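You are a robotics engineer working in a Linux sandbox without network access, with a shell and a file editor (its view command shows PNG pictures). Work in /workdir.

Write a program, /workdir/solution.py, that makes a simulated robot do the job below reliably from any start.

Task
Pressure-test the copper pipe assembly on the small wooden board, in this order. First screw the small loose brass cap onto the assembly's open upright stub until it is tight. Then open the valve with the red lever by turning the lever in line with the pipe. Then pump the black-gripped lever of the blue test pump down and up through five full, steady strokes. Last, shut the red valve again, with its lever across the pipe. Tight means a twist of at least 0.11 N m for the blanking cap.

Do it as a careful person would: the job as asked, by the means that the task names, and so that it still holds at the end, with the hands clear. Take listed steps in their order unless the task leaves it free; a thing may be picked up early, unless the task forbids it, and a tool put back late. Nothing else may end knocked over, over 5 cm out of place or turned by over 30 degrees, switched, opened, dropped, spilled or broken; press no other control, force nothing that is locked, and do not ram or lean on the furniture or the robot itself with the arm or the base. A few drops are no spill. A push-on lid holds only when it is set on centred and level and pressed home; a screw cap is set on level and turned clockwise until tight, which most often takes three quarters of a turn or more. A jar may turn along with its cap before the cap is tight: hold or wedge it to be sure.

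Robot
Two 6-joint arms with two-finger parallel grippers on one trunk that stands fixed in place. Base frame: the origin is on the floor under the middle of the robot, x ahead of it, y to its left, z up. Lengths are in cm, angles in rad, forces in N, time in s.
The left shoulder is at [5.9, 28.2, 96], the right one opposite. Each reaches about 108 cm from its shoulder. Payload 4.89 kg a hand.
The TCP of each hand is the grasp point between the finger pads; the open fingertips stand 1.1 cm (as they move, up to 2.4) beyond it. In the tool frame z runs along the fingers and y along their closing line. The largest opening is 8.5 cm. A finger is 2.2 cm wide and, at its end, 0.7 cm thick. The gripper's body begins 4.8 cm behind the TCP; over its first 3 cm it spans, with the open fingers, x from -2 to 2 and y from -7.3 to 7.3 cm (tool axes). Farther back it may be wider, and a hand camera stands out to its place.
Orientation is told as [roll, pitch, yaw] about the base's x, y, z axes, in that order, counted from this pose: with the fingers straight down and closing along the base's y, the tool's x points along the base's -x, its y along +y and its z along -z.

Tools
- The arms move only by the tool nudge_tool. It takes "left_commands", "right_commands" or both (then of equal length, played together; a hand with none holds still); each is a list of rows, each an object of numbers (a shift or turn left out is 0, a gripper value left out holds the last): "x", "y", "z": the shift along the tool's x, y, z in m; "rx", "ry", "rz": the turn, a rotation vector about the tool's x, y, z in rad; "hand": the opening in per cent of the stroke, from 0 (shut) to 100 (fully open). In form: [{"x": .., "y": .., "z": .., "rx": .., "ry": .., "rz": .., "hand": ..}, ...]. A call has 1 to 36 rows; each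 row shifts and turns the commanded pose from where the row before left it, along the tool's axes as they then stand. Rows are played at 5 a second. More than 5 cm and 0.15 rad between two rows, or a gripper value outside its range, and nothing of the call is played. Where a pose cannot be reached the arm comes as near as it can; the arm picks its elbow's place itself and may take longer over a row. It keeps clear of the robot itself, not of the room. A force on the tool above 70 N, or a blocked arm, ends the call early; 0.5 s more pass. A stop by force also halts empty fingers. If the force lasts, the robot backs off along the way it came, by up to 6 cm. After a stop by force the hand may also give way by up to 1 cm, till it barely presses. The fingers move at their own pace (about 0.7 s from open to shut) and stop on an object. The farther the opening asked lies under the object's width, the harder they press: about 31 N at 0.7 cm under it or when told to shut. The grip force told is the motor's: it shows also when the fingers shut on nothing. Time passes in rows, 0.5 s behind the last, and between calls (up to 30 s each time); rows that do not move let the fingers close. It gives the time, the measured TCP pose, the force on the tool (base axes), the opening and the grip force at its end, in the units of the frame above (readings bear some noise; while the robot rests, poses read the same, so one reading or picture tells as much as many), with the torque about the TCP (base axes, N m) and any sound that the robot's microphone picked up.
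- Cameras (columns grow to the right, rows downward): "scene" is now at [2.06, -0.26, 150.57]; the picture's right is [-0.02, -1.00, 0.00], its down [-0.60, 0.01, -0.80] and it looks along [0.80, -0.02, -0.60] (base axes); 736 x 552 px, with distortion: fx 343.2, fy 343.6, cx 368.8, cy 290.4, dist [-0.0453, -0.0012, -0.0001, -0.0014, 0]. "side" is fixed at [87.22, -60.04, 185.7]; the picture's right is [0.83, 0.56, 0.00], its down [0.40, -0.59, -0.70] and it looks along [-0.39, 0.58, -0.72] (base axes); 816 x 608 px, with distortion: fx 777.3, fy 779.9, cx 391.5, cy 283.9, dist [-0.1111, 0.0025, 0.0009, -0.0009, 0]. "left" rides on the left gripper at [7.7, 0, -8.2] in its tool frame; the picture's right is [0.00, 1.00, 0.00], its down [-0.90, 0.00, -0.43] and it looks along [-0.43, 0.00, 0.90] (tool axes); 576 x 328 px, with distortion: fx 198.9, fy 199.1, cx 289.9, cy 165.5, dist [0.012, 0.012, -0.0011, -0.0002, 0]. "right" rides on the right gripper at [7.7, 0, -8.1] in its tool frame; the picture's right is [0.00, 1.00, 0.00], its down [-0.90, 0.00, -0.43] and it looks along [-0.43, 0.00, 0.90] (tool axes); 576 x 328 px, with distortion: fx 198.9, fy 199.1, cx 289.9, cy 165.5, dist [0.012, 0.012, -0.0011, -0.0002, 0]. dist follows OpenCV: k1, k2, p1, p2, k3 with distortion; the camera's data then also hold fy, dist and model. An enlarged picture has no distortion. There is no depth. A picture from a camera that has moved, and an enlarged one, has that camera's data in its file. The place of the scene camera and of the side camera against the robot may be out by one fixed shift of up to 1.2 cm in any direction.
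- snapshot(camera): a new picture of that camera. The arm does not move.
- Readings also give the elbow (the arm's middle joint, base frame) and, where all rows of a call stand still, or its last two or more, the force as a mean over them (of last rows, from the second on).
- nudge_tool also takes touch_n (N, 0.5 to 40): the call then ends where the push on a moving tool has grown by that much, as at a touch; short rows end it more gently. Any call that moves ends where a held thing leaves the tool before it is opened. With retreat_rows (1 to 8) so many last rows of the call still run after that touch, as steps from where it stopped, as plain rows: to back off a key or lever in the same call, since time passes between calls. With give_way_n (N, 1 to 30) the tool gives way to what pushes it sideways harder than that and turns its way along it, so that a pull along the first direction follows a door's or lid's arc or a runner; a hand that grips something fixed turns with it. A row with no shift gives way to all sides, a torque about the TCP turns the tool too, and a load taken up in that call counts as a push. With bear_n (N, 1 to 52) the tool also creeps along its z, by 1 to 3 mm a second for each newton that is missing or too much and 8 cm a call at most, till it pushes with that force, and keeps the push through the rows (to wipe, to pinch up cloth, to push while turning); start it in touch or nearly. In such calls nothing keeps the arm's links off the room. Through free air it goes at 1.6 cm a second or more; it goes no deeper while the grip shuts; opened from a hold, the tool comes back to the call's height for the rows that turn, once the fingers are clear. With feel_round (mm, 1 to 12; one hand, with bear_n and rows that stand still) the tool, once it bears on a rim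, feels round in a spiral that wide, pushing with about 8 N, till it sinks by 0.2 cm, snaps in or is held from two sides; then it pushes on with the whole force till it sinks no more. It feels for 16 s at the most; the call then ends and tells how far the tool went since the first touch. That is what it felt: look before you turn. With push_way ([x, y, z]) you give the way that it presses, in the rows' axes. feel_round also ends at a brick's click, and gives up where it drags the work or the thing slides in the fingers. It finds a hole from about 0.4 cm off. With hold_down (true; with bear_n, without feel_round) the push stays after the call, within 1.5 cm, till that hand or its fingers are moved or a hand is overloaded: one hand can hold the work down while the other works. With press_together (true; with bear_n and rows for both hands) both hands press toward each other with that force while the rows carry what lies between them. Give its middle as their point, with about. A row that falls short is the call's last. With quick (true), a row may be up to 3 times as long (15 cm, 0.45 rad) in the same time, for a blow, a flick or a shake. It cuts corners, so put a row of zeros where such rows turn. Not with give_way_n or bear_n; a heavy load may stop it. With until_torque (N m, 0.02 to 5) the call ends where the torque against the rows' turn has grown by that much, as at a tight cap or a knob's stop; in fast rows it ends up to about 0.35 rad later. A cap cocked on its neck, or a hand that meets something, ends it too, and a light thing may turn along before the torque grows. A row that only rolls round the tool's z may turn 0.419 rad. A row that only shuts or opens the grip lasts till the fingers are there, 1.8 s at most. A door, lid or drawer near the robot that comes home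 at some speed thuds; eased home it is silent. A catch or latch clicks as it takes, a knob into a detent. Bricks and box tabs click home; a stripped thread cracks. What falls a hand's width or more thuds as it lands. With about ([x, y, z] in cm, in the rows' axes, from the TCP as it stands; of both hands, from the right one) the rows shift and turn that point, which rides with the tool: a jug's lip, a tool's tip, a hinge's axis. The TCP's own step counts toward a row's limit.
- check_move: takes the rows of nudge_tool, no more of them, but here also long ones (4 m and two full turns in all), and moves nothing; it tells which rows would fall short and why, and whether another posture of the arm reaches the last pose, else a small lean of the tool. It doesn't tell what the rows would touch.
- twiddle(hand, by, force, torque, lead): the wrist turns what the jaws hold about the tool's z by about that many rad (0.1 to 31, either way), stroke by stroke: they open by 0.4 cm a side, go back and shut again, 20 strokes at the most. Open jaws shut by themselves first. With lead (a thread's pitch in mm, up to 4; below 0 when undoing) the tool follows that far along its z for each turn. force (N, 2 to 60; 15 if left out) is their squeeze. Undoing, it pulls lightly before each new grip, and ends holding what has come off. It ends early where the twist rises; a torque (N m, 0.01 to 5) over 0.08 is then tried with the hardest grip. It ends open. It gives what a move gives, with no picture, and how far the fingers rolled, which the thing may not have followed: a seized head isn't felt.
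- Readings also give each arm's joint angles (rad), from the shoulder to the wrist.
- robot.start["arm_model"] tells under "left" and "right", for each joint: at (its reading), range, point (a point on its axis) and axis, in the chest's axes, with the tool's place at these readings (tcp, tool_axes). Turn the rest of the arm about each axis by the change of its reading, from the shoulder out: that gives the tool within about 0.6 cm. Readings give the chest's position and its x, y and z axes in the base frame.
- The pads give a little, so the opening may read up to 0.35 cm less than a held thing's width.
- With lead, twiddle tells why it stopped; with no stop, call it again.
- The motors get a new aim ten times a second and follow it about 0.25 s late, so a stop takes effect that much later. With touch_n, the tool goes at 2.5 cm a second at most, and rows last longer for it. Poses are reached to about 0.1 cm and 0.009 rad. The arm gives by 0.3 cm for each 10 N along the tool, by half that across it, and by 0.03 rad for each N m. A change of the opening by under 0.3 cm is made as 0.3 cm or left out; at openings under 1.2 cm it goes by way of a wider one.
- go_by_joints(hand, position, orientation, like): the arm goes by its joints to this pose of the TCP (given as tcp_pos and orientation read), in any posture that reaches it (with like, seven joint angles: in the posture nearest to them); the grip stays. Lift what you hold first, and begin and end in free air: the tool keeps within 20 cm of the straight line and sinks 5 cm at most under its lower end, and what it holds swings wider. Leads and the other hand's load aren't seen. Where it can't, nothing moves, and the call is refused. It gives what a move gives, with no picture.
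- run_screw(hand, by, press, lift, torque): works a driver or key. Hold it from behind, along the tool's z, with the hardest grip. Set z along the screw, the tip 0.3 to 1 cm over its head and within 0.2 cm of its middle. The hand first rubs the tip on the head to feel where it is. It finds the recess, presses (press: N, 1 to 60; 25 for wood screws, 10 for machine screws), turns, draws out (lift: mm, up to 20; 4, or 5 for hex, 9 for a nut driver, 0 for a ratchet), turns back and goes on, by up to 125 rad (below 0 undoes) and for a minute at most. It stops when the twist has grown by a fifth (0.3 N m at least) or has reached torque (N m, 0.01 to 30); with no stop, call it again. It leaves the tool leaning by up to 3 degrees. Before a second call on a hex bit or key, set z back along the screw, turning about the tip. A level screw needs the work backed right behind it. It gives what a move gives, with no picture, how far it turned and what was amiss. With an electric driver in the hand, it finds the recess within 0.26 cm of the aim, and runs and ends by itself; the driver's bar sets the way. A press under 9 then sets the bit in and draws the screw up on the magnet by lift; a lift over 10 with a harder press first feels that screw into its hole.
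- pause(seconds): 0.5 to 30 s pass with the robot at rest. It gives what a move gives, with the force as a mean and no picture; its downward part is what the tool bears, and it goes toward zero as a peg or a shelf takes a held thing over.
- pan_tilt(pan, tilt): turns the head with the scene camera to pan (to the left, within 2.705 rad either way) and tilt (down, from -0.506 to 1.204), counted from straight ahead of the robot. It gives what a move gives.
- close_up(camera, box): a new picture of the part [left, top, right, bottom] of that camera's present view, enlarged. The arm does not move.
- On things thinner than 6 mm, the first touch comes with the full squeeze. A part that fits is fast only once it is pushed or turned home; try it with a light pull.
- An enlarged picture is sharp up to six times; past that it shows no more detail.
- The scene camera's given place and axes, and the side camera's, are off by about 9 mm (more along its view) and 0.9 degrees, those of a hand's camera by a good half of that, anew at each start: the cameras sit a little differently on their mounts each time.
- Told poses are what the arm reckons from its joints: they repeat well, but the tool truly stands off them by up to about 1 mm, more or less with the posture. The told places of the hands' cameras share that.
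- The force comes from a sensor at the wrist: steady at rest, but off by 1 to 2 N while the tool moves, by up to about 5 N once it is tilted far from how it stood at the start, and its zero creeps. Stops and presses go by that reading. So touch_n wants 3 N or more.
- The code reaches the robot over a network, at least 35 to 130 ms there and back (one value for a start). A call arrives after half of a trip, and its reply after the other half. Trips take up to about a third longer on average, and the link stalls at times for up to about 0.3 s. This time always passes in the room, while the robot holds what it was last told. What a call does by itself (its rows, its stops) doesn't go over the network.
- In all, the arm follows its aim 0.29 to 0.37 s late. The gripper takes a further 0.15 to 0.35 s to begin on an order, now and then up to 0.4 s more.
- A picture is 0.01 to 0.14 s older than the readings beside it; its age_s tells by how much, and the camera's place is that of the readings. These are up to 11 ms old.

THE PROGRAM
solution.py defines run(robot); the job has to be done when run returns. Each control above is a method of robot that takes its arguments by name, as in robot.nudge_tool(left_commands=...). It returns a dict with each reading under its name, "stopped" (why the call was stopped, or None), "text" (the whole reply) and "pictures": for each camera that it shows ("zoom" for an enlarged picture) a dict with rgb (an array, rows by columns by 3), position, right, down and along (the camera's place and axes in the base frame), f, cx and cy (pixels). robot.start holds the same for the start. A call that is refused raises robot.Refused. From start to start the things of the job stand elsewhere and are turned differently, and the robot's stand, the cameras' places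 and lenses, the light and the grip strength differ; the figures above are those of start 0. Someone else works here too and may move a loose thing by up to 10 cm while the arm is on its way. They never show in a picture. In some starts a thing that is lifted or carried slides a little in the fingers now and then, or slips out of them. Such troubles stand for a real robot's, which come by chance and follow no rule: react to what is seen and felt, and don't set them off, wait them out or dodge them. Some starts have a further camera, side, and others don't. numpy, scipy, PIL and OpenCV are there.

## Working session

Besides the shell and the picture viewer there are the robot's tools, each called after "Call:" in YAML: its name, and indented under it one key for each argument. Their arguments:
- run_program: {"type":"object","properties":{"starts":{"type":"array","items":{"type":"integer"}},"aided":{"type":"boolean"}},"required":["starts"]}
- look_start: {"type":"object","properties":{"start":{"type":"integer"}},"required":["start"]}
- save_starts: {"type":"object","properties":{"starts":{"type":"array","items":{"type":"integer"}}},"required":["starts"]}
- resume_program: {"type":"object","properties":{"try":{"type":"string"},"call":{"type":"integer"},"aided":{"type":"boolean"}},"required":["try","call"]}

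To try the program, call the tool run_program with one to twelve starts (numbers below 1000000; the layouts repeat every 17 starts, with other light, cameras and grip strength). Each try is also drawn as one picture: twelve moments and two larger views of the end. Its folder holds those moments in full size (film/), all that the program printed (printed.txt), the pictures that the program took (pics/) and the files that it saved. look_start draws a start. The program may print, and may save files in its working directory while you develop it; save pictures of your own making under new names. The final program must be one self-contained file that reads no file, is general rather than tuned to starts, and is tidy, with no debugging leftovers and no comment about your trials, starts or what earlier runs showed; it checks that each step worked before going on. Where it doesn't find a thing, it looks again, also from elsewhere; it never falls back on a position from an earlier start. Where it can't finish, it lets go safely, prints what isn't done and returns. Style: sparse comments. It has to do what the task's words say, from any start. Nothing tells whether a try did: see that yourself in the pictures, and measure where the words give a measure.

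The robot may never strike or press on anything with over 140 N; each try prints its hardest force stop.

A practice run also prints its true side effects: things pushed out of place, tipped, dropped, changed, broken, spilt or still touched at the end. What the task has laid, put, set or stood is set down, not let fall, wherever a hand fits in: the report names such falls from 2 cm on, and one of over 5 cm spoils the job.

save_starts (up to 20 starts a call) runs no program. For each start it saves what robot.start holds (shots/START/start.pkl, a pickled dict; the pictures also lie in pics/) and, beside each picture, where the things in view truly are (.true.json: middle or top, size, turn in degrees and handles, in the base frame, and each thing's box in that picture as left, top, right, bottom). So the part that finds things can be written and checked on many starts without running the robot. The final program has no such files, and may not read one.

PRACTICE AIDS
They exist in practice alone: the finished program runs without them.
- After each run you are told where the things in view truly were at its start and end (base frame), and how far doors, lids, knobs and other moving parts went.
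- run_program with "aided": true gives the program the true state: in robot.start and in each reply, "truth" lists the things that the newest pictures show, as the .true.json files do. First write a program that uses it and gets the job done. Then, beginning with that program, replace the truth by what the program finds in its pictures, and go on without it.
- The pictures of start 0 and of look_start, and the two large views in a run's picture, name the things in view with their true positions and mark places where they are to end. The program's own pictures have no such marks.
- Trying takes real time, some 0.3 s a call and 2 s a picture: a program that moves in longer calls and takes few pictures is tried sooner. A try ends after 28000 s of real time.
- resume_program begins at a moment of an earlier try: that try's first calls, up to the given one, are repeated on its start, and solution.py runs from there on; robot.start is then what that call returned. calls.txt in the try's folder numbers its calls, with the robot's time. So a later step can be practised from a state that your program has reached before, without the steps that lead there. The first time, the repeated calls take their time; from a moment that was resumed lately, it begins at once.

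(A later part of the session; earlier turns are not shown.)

View /workdir/pics/a.png

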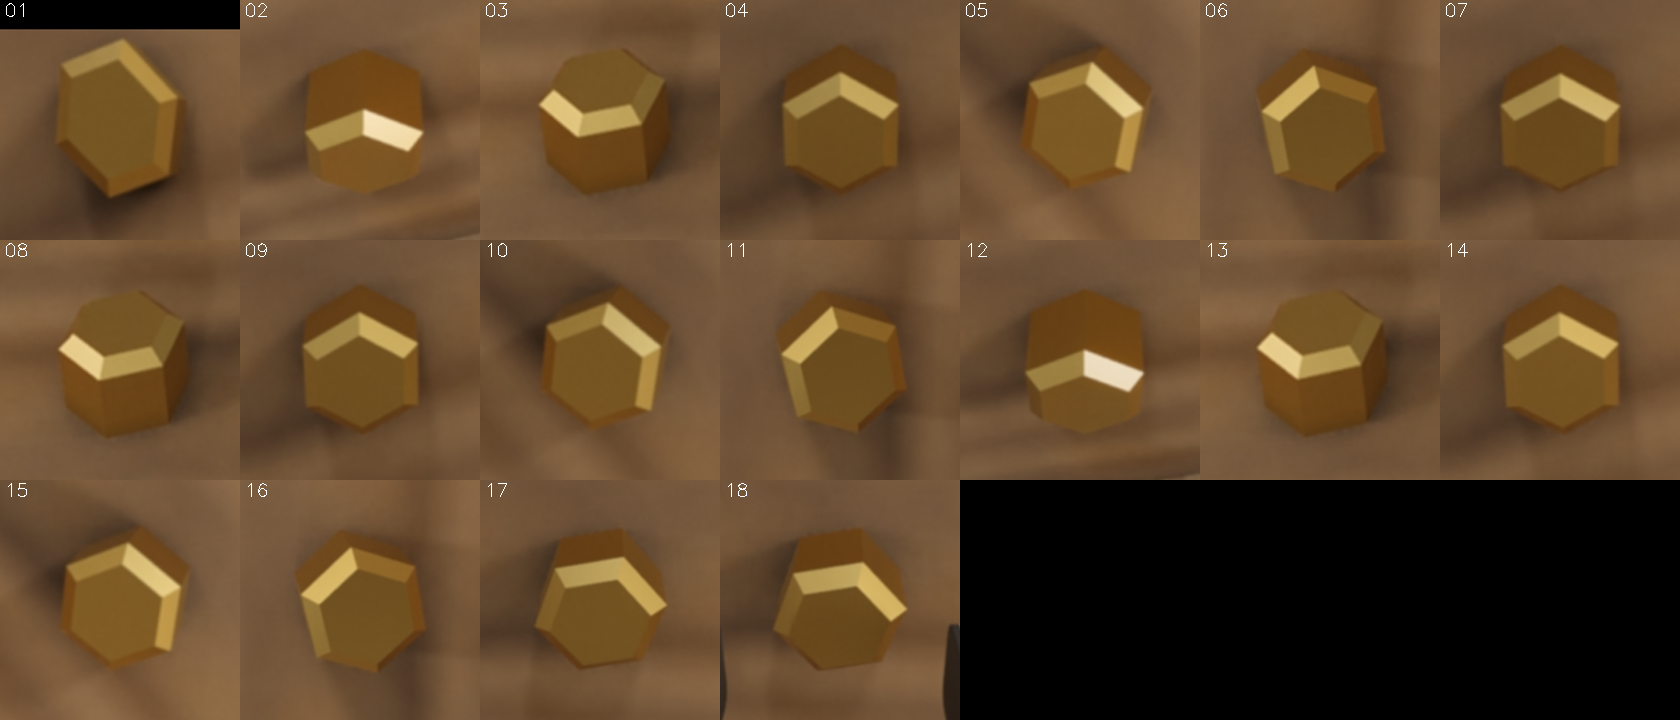

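```bash
cd /workdir/dev; ls -la; wc -l p*.py; cat build.py; cat p1_core.py
```

```text
total 148
drwxr-xr-x 2 agent agent  4096 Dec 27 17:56 .
drwxr-xr-x 7 agent agent  4096 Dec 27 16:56 ..
-rw-r--r-- 1 agent agent   417 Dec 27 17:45 build.py
-rw-r--r-- 1 agent agent  2896 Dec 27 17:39 calib.pkl
-rw-r--r-- 1 agent agent   868 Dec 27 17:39 calib.py
-rw-r--r-- 1 agent agent  9412 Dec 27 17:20 collect.py
-rw-r--r-- 1 agent agent   662 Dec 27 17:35 data.py
-rw-r--r-- 1 agent agent   459 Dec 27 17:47 devlog.py
-rw-r--r-- 1 agent agent   724 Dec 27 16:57 geo.py
-rw-r--r-- 1 agent agent   786 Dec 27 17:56 kept.py
-rw-r--r-- 1 agent agent  2713 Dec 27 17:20 lib0.py
-rw-r--r-- 1 agent agent   794 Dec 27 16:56 mont.py
-rw-r--r-- 1 agent agent  8751 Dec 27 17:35 p1_core.py
-rw-r--r-- 1 agent agent  5445 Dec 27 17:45 p2_things.py
-rw-r--r-- 1 agent agent  6998 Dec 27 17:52 p3_robot.py
-rw-r--r-- 1 agent agent 27363 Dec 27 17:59 p4_job.py
-rw-r--r-- 1 agent agent  1557 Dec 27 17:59 stage.py
-rw-r--r-- 1 agent agent  1159 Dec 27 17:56 stage2.py
-rw-r--r-- 1 agent agent  1183 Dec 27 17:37 t1.py
-rw-r--r-- 1 agent agent  1317 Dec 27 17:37 t2.py
-rw-r--r-- 1 agent agent  1029 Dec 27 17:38 t3.py
-rw-r--r-- 1 agent agent  1345 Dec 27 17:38 t4.py
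-rw-r--r-- 1 agent agent  1073 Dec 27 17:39 t5.py
-rw-r--r-- 1 agent agent   375 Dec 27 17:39 t6.py
-rw-r--r-- 1 agent agent   901 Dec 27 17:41 t7.py
  200 p1_core.py
  123 p2_things.py
  162 p3_robot.py
  563 p4_job.py
 1048 total
import sys,re
mode=sys.argv[1]; parts=['p1_core.py','p2_things.py','p3_robot.py','p4_job.py']
out=[]
for p in parts:
    for l in open(p):
        if l.rstrip().endswith('# DEV') and (mode=='final' or l.startswith('from p')): continue
        out.append(l)
s=''.join(out)
if mode!='final':
    s+='\n\n'+open('devlog.py').read()
    for x in sys.argv[2:]: s+='\n\n'+open(x).read()
open('../solution.py','w').write(s)
"""Pressure-test the pipe assembly: cap the stub, open the red valve, pump five strokes, shut the valve.

Lengths are in cm and angles in rad. Things are found by colour and then measured by fitting the outlines of
simple solids to the pictures; the same fit corrects the mounts of the hand cameras.
"""
import itertools

import cv2
import numpy as np
from scipy.spatial.transform import Rotation

deg = np.radians
UP = np.array([0.0, 0.0, 1.0])


# ---------------------------------------------------------------- geometry

def turn(x=0.0, y=0.0, z=0.0):
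    return cv2.Rodrigues(np.array([x, y, z], float))[0]


def unit(v):
    return np.asarray(v, float) / np.linalg.norm(v)


def wrap(angle, period=2 * np.pi):
    return (angle + period / 2) % period - period / 2


def heading(v):
    return np.arctan2(v[1], v[0])


def level(angle):
    return np.array([np.cos(angle), np.sin(angle), 0.0])


def box(low, high):
    return np.array(list(itertools.product(*zip(low, high))), float)


def rounded_box(low, high, radius):
    ball = np.array([unit(d) for d in itertools.product((-1, 0, 1), repeat=3) if any(d)])
    core = box(np.add(low, radius), np.subtract(high, radius))
    return (core[:, None] + radius * ball).reshape(-1, 3)


def ring(radius, z, count=32, centre=(0.0, 0.0)):
    a = np.arange(count) * 2 * np.pi / count
    return np.column_stack([centre[0] + radius * np.cos(a), centre[1] + radius * np.sin(a), np.full(count, z)])


# ---------------------------------------------------------------- pictures

def red(rgb):
    return rgb[..., 0] - 2 * rgb[..., 1] + rgb[..., 2]


def blue(rgb):
    return rgb[..., 2] - rgb[..., 0]


def dark(rgb):
    return -60 * np.log(rgb.max(-1) + 15)


class View:
    """A picture and its camera. mount is the camera's correction: a shift and a turn in its own axes."""

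    def __init__(self, picture, mount):
        self.rgb = cv2.GaussianBlur(picture["rgb"].astype(np.float32), (0, 0), 0.8)
        self.told_origin = np.array(picture["position"], float)
        axes = np.column_stack([picture["right"], picture["down"], picture["along"]])
        self.told_axes = Rotation.from_matrix(axes).as_matrix()
        self.focal = np.array([picture["f"], picture.get("fy", picture["f"])])
        self.centre = np.array([picture["cx"], picture["cy"]])
        self.dist = np.array(picture.get("dist", np.zeros(5)), float)
        self.size = np.array(self.rgb.shape[1::-1])
        self.mount = mount

    def frame(self, mount=None):
        mount = self.mount if mount is None else mount
        return self.told_origin + self.told_axes @ mount[:3], self.told_axes @ turn(*mount[3:])

    def project(self, points, mount=None):
        origin, axes = self.frame(mount)
        local = (points - origin) @ axes
        depth = np.maximum(local[..., 2], 1.0)
        x, y = local[..., 0] / depth, local[..., 1] / depth
        k1, k2, p1, p2, k3 = self.dist
        r2 = np.minimum(x * x + y * y, 4.0)
        gain = 1 + r2 * (k1 + r2 * (k2 + r2 * k3))
        u = x * gain + 2 * p1 * x * y + p2 * (r2 + 2 * x * x)
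        v = y * gain + p1 * (r2 + 2 * y * y) + 2 * p2 * x * y
        return np.stack([u, v], -1) * self.focal + self.centre

    def ray(self, pixel):
        ideal = (np.asarray(pixel, float) - self.centre) / self.focal
        x, y = cv2.undistortPoints(ideal.reshape(1, 1, 2), np.eye(3), self.dist)[0, 0]
        return unit(self.frame()[1] @ [x, y, 1.0])

    def at_height(self, pixel, z):
        origin, ray = self.frame()[0], self.ray(pixel)
        return origin + ray * (z - origin[2]) / ray[2]

    def scale(self, point):
        """Pixels to the cm at a point."""
        origin, axes = self.frame()
        return self.focal[0] / max((point - origin) @ axes[:, 2], 1.0)

    def holds(self, pixels, margin=0):
        return np.all((pixels >= margin) & (pixels <= self.size - 1 - margin), -1)

    def sample(self, pixels, image=None):
        flat = np.asarray(pixels, np.float32).reshape(len(pixels), -1, 2)
        image = self.rgb if image is None else image
        values = cv2.remap(image, flat, None, cv2.INTER_LINEAR, borderMode=cv2.BORDER_REPLICATE)
        return values.reshape(np.shape(pixels)[:-1] + image.shape[2:])


# ---------------------------------------------------------------- outline fitting
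# A model maps its parameters to convex parts: (corners, cue). A cue is high inside the part; None means any edge.

def outline(view, corners, spacing):
    """Points along a convex part's outline: the two corners and the share between them, and the outward normal."""
    pixels = view.project(corners)
    first = cv2.convexHull(pixels.astype(np.float32), returnPoints=False)[:, 0]
    second = np.roll(first, -1)
    side = pixels[second] - pixels[first]
    length = np.linalg.norm(side, axis=1) + 1e-9
    ends = np.cumsum(length)
    marks = (np.arange(count := int(np.clip(ends[-1] / spacing, 12, 90))) + 0.5) * ends[-1] / count
    k = np.searchsorted(ends, marks)
    share = 1 - (ends[k] - marks) / length[k]
    normal = side[k, ::-1] * [1, -1] / length[k, None]
    return first[k], second[k], share[:, None], normal


def find_edges(view, parts, reach):
    """For points on the parts' outlines, the best edge within reach (cm) across the outline."""
    found, base = [], 0
    for corners, cue in parts:
        scale = view.scale(corners.mean(0))
        first, second, share, normal = outline(view, corners, max(3.0, 0.15 * scale))
        pixels = view.project(corners[first] * (1 - share) + corners[second] * share)
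        span = int(np.clip(reach * scale, 2, 60))
        steps = np.arange(-span - 2, span + 3)
        along = normal[:, None, None, ::-1] * [1, -1] * np.array([-1.5, 0, 1.5])[:, None]
        profile = view.sample(pixels[:, None, None] + normal[:, None, None] * steps[:, None, None] + along).mean(2)
        if cue is None:
            slope = np.linalg.norm(profile[:, 2:] - profile[:, :-2], axis=2)
        else:
            slope = np.maximum(cue(profile[:, :-2]) - cue(profile[:, 2:]), 0)
        before, middle, after = slope[:, :-2], slope[:, 1:-1], slope[:, 2:]
        peaks = np.where((middle >= before) & (middle >= after), middle, 0)
        best = np.argmax(np.sqrt(peaks) * np.exp(-0.7 * (steps[2:-2] / span) ** 2), 1)
        rows = np.arange(len(best))
        a, b, c = before[rows, best], peaks[rows, best], after[rows, best]
        offset = steps[2:-2][best] + np.clip(0.5 * (a - c) / np.minimum(a - 2 * b + c, -1e-6), -0.5, 0.5)
        weight = np.clip((b - 3) / 6, 0, 1) * view.holds(pixels, 3)
        found.append((first + base, second + base, share, normal / scale, pixels + normal * offset[:, None],
                      weight, np.full(len(best), 1 / scale), np.full(len(best), len(found))))
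        base += len(corners)
    return [np.concatenate(column) for column in zip(*found)]


def fit(model, guess, spread, views, reaches, calibrate=False):
    """Fit a model's outlines to the views. Returns its parameters and, by view and part, the share that matches.

    spread is how far each parameter may plausibly lie from the guess. With calibrate, the mount that the views
    share is corrected too.
    """
    count = len(guess)
    prior = np.concatenate([guess, np.zeros(6 * calibrate)])
    spread = np.concatenate([spread, [0.6, 0.6, 0.6, 0.012, 0.012, 0.012] * calibrate])
    x = np.concatenate([guess, views[0].mount if calibrate else []])

    def misses(x, edges):
        corners = np.vstack([part[0] for part in model(x[:count])])
        mount = x[count:] if calibrate else None
        return [np.sum((view.project(corners[i] * (1 - s) + corners[j] * s, mount) - target) * normal, 1)
                for view, (i, j, s, normal, target, *_) in zip(views, edges)]

    for reach in reaches:
        edges = [find_edges(view, model(x[:count]), reach) for view in views]
        weight, pixel = (np.concatenate([e[k] for e in edges]) for k in (5, 6))
        width = np.maximum(reach / 3, pixel)
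        miss = np.concatenate(misses(x, edges))
        slopes = np.column_stack([(np.concatenate(misses(x + 1e-3 * d, edges)) - miss) / 1e-3 for d in np.diag(spread)])
        step = np.zeros(len(x))
        for _ in range(5):
            trust = 0.2 * weight / (width ** 2 + (miss + slopes @ step) ** 2)
            normal = slopes.T @ (slopes * trust[:, None]) + np.eye(len(x))
            step = -np.linalg.solve(normal, slopes.T @ (trust * miss) + (x - prior) / spread)
        x = x + step * spread
        if calibrate:
            views[0].mount[:] = x[count:]
    match = [np.bincount(e[7], (np.abs(miss) < np.maximum(0.06, 1.2 * e[6])) * e[5]) / np.bincount(e[7])
             for e, miss in zip(edges, misses(x, edges))]
    return x[:count], np.array(match)
```

```bash
cd /workdir/dev; cat p2_things.py; cat p3_robot.py
```

```text
from p1_core import *  # DEV


# ---------------------------------------------------------------- the things
# Assembly: origin on the bench under the red lever's pivot, y toward the stub. Pose: x, y, z, yaw, lever angle.
# Pump: origin on the bench under the lever's pivot, the lever toward -x. Pose: x, y, z, yaw.
# Cap: origin in its middle, z toward its closed end, x toward a corner.

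LEVER = rounded_box((-7.68, -0.78, 7.8), (-0.25, 0.78, 8.55), 0.25)
BLUE_LEVER = LEVER @ turn(z=np.pi / 2).T + [-5, 11, 0]
BOARD = box((-6, -8, 0), (6, 25, 1.8))
STUB = np.array([0.0, 21.0, 11.0])
SHUT, OPEN = 0.0, np.pi / 2

TANK = box((-24.6, -8.8, 0), (9.2, 8.8, 11.05))
PUMP_PIVOT = np.array([0.0, 0.0, 23.6])
PUMP_REST, PUMP_TRAVEL = deg(22), deg(30)
GRIP = np.vstack([ring(1.35, -25), ring(1.35, -38)])[:, ::-1] @ turn(y=PUMP_REST).T + PUMP_PIVOT

CAP = np.vstack([ring(1.6, -1.2, 6), ring(1.6, 0.8, 6), ring(1.2, 1.2, 6)])


def placed(points, pose):
    return points @ turn(z=pose[3]).T + pose[:3]


def assembly_model(pose):
    rim = ring(1.18, 0) + STUB
    parts = [(LEVER @ turn(z=pose[4]).T, red), (BLUE_LEVER, blue), (BOARD, None),
             (rim, None), (np.vstack([rim, rim - 2.5 * UP]), None)]
    return [(placed(corners, pose), cue) for corners, cue in parts]


def pump_model(pose):
    bar = box((-25, -0.9, -0.5), (0, 0.9, 0.5)) @ turn(y=PUMP_REST).T + PUMP_PIVOT
    plate = box((-16, -3.47, 12.1), (3.9, 3.47, 12.4))
    filler = np.vstack([ring(1.74, 12.1), ring(1.74, 13.5)]) + [-20, -5, 0]
    parts = [(GRIP, dark), (TANK, blue), (plate, dark), (filler, dark), (bar, None)]
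    return [(placed(corners, pose), cue) for corners, cue in parts]


def blobs(mask, least):
    """The middles and areas of a mask's patches, the largest first."""
    _, _, stats, middles = cv2.connectedComponentsWithStats(mask.astype(np.uint8))
    areas = stats[:, cv2.CC_STAT_AREA]
    return [(middles[k], areas[k]) for k in 1 + np.argsort(-areas[1:]) if areas[k] >= least]


def covers(view, corners):
    """The area in pixels that a convex part takes up."""
    return cv2.contourArea(cv2.convexHull(view.project(corners).astype(np.float32))) + 1e-6


def red_mask(view):
    return view.rgb[..., 0] > 2.3 * view.rgb[..., 1] + 10


def blue_mask(view):
    return view.rgb[..., 2] > 1.35 * view.rgb[..., 0] + 8


def find_assembly(view):
    """A red and a blue lever at the right distance from each other, on a board of the right size."""
    origin = view.frame()[0]
    offset = BLUE_LEVER.mean(0) - LEVER.mean(0)
    best, found = 0.35, None
    pairs = itertools.product(blobs(red_mask(view), 10)[:12], blobs(blue_mask(view), 10)[:20])
    for (red_pixel, red_area), (blue_pixel, blue_area) in pairs:
        rays = np.array([view.ray(red_pixel), view.ray(blue_pixel)])
        if rays[:, 2].max() > -0.15:
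            continue
        to_red, to_blue = rays / -rays[:, 2:]
        drop = np.linalg.norm(offset) / np.linalg.norm(to_blue - to_red)
        yaw = wrap(heading(to_blue - to_red) - heading(offset))
        pose = np.array([*(origin + drop * to_red - turn(z=yaw) @ LEVER.mean(0)), yaw, SHUT])
        shares = [area / covers(view, placed(part, pose)) for area, part in ((red_area, LEVER), (blue_area, BLUE_LEVER))]
        if not 10 < drop < 130 or min(shares) < 0.3 or max(shares) > 2:
            continue
        pose, match = fit(lambda p: assembly_model(p)[:3], pose, [8, 8, 8, 0.15, 0.05], [view],
                          [2.5, 2.5, 2, 2, 1.5, 1.5, 1, 1, 0.6])
        if match.min() > 0.2 and match.mean() > best:
            best, found = match.mean(), pose
    return found


def find_pump(view, bench):
    """A blue tank that stands on the bench, with a dark grip over one end."""
    mask = blue_mask(view)
    core = TANK.mean(0)
    best, found = 0.35, None
    for pixel, area in blobs(cv2.morphologyEx(mask.astype(np.uint8), cv2.MORPH_CLOSE, np.ones((5, 5))), 400)[:6]:
        if view.ray(pixel)[2] > -0.15:
            continue
        middle = view.at_height(pixel, bench + core[2])
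        for yaw in np.arange(-9, 9) * deg(20):
            pose = np.array([*(middle - turn(z=yaw) @ core), yaw])
            if not 0.25 < area / covers(view, placed(TANK, pose)) < 1.5:
                continue
            pose, _ = fit(lambda p: pump_model(p)[1:2], pose, [6, 6, 2, 0.3], [view], [6, 4, 3, 2])
            pose, match = fit(pump_model, pose, [3, 3, 2, 0.1], [view], [3, 2, 1.5, 1, 0.6])
            if match.mean() > best:
                best, found = match.mean(), pose
    return found


def brass_mask(view):
    r, g, b = np.moveaxis(np.log(view.rgb + 4), -1, 0)
    yellow = g - b - 0.7 * (r - g)
    wood = np.median(yellow[(r - b > 0.45) & (r - g < 0.6)]) if np.any((r - b > 0.45) & (r - g < 0.6)) else 0.2
    mask = ((yellow > wood + 0.2) & (r > g)).astype(np.uint8)
    return cv2.morphologyEx(mask, cv2.MORPH_CLOSE, np.ones((3, 3)))


def fit_cap(view, middle, axes, spread, reaches):
    """Fit the cap from a guess. Returns the share of its edges that match, its middle and its axes."""
    from_above = axes[:, 2] @ (view.frame()[0] - middle) > 1.2
    subsets = (CAP, CAP[6:], CAP[12:]) if from_above else (CAP, CAP[:12], CAP[:6])

    def model(x):
        return [(corners @ (turn(*x[3:]) @ axes).T + x[:3], None) for corners in subsets]

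    x, match = fit(model, np.concatenate([middle, np.zeros(3)]), spread, [view], reaches)
    return match.mean(), x[:3], turn(*x[3:]) @ axes
from p2_things import *  # DEV


# ---------------------------------------------------------------- the robot

DOWN = np.diag([-1.0, 1.0, -1.0])
CAMERA_PLACE = np.array([7.7, 0.0, -8.15])
CAMERA_SIGHT = unit([-0.22, 0.0, 0.975])


class Failure(Exception):
    pass


def need(condition, reason):
    if not condition:
        raise Failure(reason)


def attitude(yaw, lean=0.0, toward=0.0):
    """Tool axes: the fingers down and turned by yaw, then the wrist leant toward a heading."""
    return turn(*np.cross(UP, level(toward)) * lean) @ turn(z=yaw) @ DOWN


def leaning(axis):
    """The shortest turn from upright to an axis, as a rotation vector."""
    normal = np.cross(UP, axis)
    size = np.linalg.norm(normal)
    return normal * np.arctan2(size, axis[2]) / max(size, 1e-9)


def swung(position, axes, centre, spin):
    rotation = turn(*spin)
    return centre + rotation @ (position - centre), rotation @ axes


class Camera:
    def __init__(self, robot, name):
        self.robot, self.name, self.mount = robot, name, np.zeros(6)

    def photo(self):
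        return View(self.robot.snapshot(camera=self.name)["pictures"][self.name], self.mount)

    def zoom(self, points, photo=None):
        """An enlarged picture that takes in the points."""
        photo = photo or self.photo()
        pixels = photo.project(points)
        size = photo.size * np.clip(1.15 * np.max(np.ptp(pixels, axis=0) / photo.size), 1 / 6, 1)
        corner = np.clip((pixels.min(0) + pixels.max(0) - size) / 2, 0, photo.size - size)
        reply = self.robot.close_up(camera=self.name, box=[int(v) for v in (*corner, *(corner + size))])
        return View(reply["pictures"]["zoom"], self.mount)


class Arm:
    """An arm's readings and its aim: the pose it was last told, from which the next rows count."""

    def __init__(self, robot, side):
        self.robot, self.side = robot, side
        self.sign = 1 if side == "left" else -1
        self.shoulder = np.array([5.9, 28.2 * self.sign, 96.0])
        self.camera = Camera(robot, side)
        self.read(robot.start)
        self.aim, self.aim_axes, self.readings = self.position, self.axes, 2

    def read(self, reply):
        self.position, self.force, self.torque, angles, self.width = (
            np.array(reply[f"{self.side}_{name}"], float)
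            for name in ("tcp_pos", "ft_force", "ft_torque", "orientation", "gripper_width"))
        self.axes = Rotation.from_euler("xyz", angles).as_matrix() @ DOWN
        log(reply["clock"], self.side, self.position, angles, "F", self.force, "T", self.torque, "w", self.width, (reply["stopped"] or "")[:70], reply.get("heard", ""), [k for k in reply if "reach" in k])  # DEV

    def feel(self):
        self.read(self.robot.pause(seconds=0.5))

    def settle(self):
        """In free air the arm rests at its aim, give or take friction: average the readings into it."""
        self.feel()
        self.readings += 1
        twist = Rotation.from_matrix(self.axes @ self.aim_axes.T).as_rotvec()
        self.aim = self.aim + (self.position - self.aim) / self.readings
        self.aim_axes = turn(*twist / self.readings) @ self.aim_axes

    def lose_aim(self):
        """After a stop or a press, the aim is known only roughly."""
        self.feel()
        self.aim, self.aim_axes, self.readings = self.position, self.axes, 0

    def bearing(self, point):
        return heading(point - self.shoulder)

    def lean_and_yaw(self, position, axes):
        lean = leaning(-axes[:, 2])
        bearing = self.bearing(position)
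        return np.array([*lean[:2], bearing + wrap(heading(turn(*-lean) @ -axes[:, 0]) - bearing)])

    def path(self, waypoints, step=4.0):
        """Straight legs from the aim through the waypoints; the wrist rolls the way that keeps it in its range."""
        poses, last = [], (self.aim, self.aim_axes)
        for position, axes in waypoints:
            start, shift = self.lean_and_yaw(*last), position - last[0]
            change = self.lean_and_yaw(position, axes) - start
            count = int(np.ceil(max(np.linalg.norm(shift) / step, np.linalg.norm(change) / 0.13, 1)))
            for share in np.arange(1, count + 1) / count:
                x, y, yaw = start + share * change
                poses.append((last[0] + share * shift, turn(x, y) @ attitude(yaw)))
            last = position, axes
        return poses

    def rows(self, poses, **extra):
        rows = []
        for (start, start_axes), (end, end_axes) in zip([(self.aim, self.aim_axes)] + poses, poses):
            values = [*(end - start) @ start_axes / 100, *Rotation.from_matrix(start_axes.T @ end_axes).as_rotvec()]
            rows.append(dict(zip(("x", "y", "z", "rx", "ry", "rz"), map(float, values)), **extra))
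        return rows

    def play(self, poses, hand=None, **options):
        """Go through the poses. False if the call was stopped or fell short."""
        for first in range(0, len(poses), 36):
            part = poses[first:first + 36]
            rows = self.rows(part) if hand is None else self.rows(part, hand=hand)
            reply = self.robot.nudge_tool(**{f"{self.side}_commands": rows}, **options)
            self.read(reply)
            self.aim, self.aim_axes = part[-1]
            if reply["stopped"] or any("out of reach" in key for key in reply):
                self.lose_aim()
                return False
        if "bear_n" in options:
            self.lose_aim()
        return True

    def move(self, position, axes=None, step=4.0, **options):
        return self.play(self.path([(position, self.aim_axes if axes is None else axes)], step), **options)

    def travel(self, position, axes, hand=None):
        """Go to a pose in free air, rising first if it lies higher."""
        rise = max(position[2] - self.aim[2], 0)
        arrived = self.play(self.path([(self.aim + rise * UP, self.aim_axes), (position, axes)]), hand)
        if arrived:
            self.settle()
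        return arrived

    def back_off(self, distance):
        return self.move(self.aim - distance * self.aim_axes[:, 2])

    def grip(self, opening):
        self.play([(self.aim, self.aim_axes)], hand=opening)

    def reaches(self, *waypoints):
        poses = self.path(waypoints, step=15.0)
        poses = poses[::-max(2, len(poses) // 30 + 1)][::-1]
        reply = self.robot.check_move(**{f"{self.side}_commands": self.rows(poses)})
        return not any("fall short" in key for key in reply)

    def face(self, target, distance, yaw=0.0, lean=deg(10), swing=0.0):
        """Bring the camera to a distance from a target. Yaw and the lean's swing count from the arm's bearing."""
        bearing = self.bearing(target)
        axes = attitude(bearing + yaw, lean, bearing + np.pi + swing)
        return self.travel(target - axes @ (CAMERA_PLACE + distance * CAMERA_SIGHT), axes, hand=100)

    def park(self):
        position = self.shoulder + [38, 6 * self.sign, 40]
        self.play(self.path([(position, attitude(0.0))]))
```

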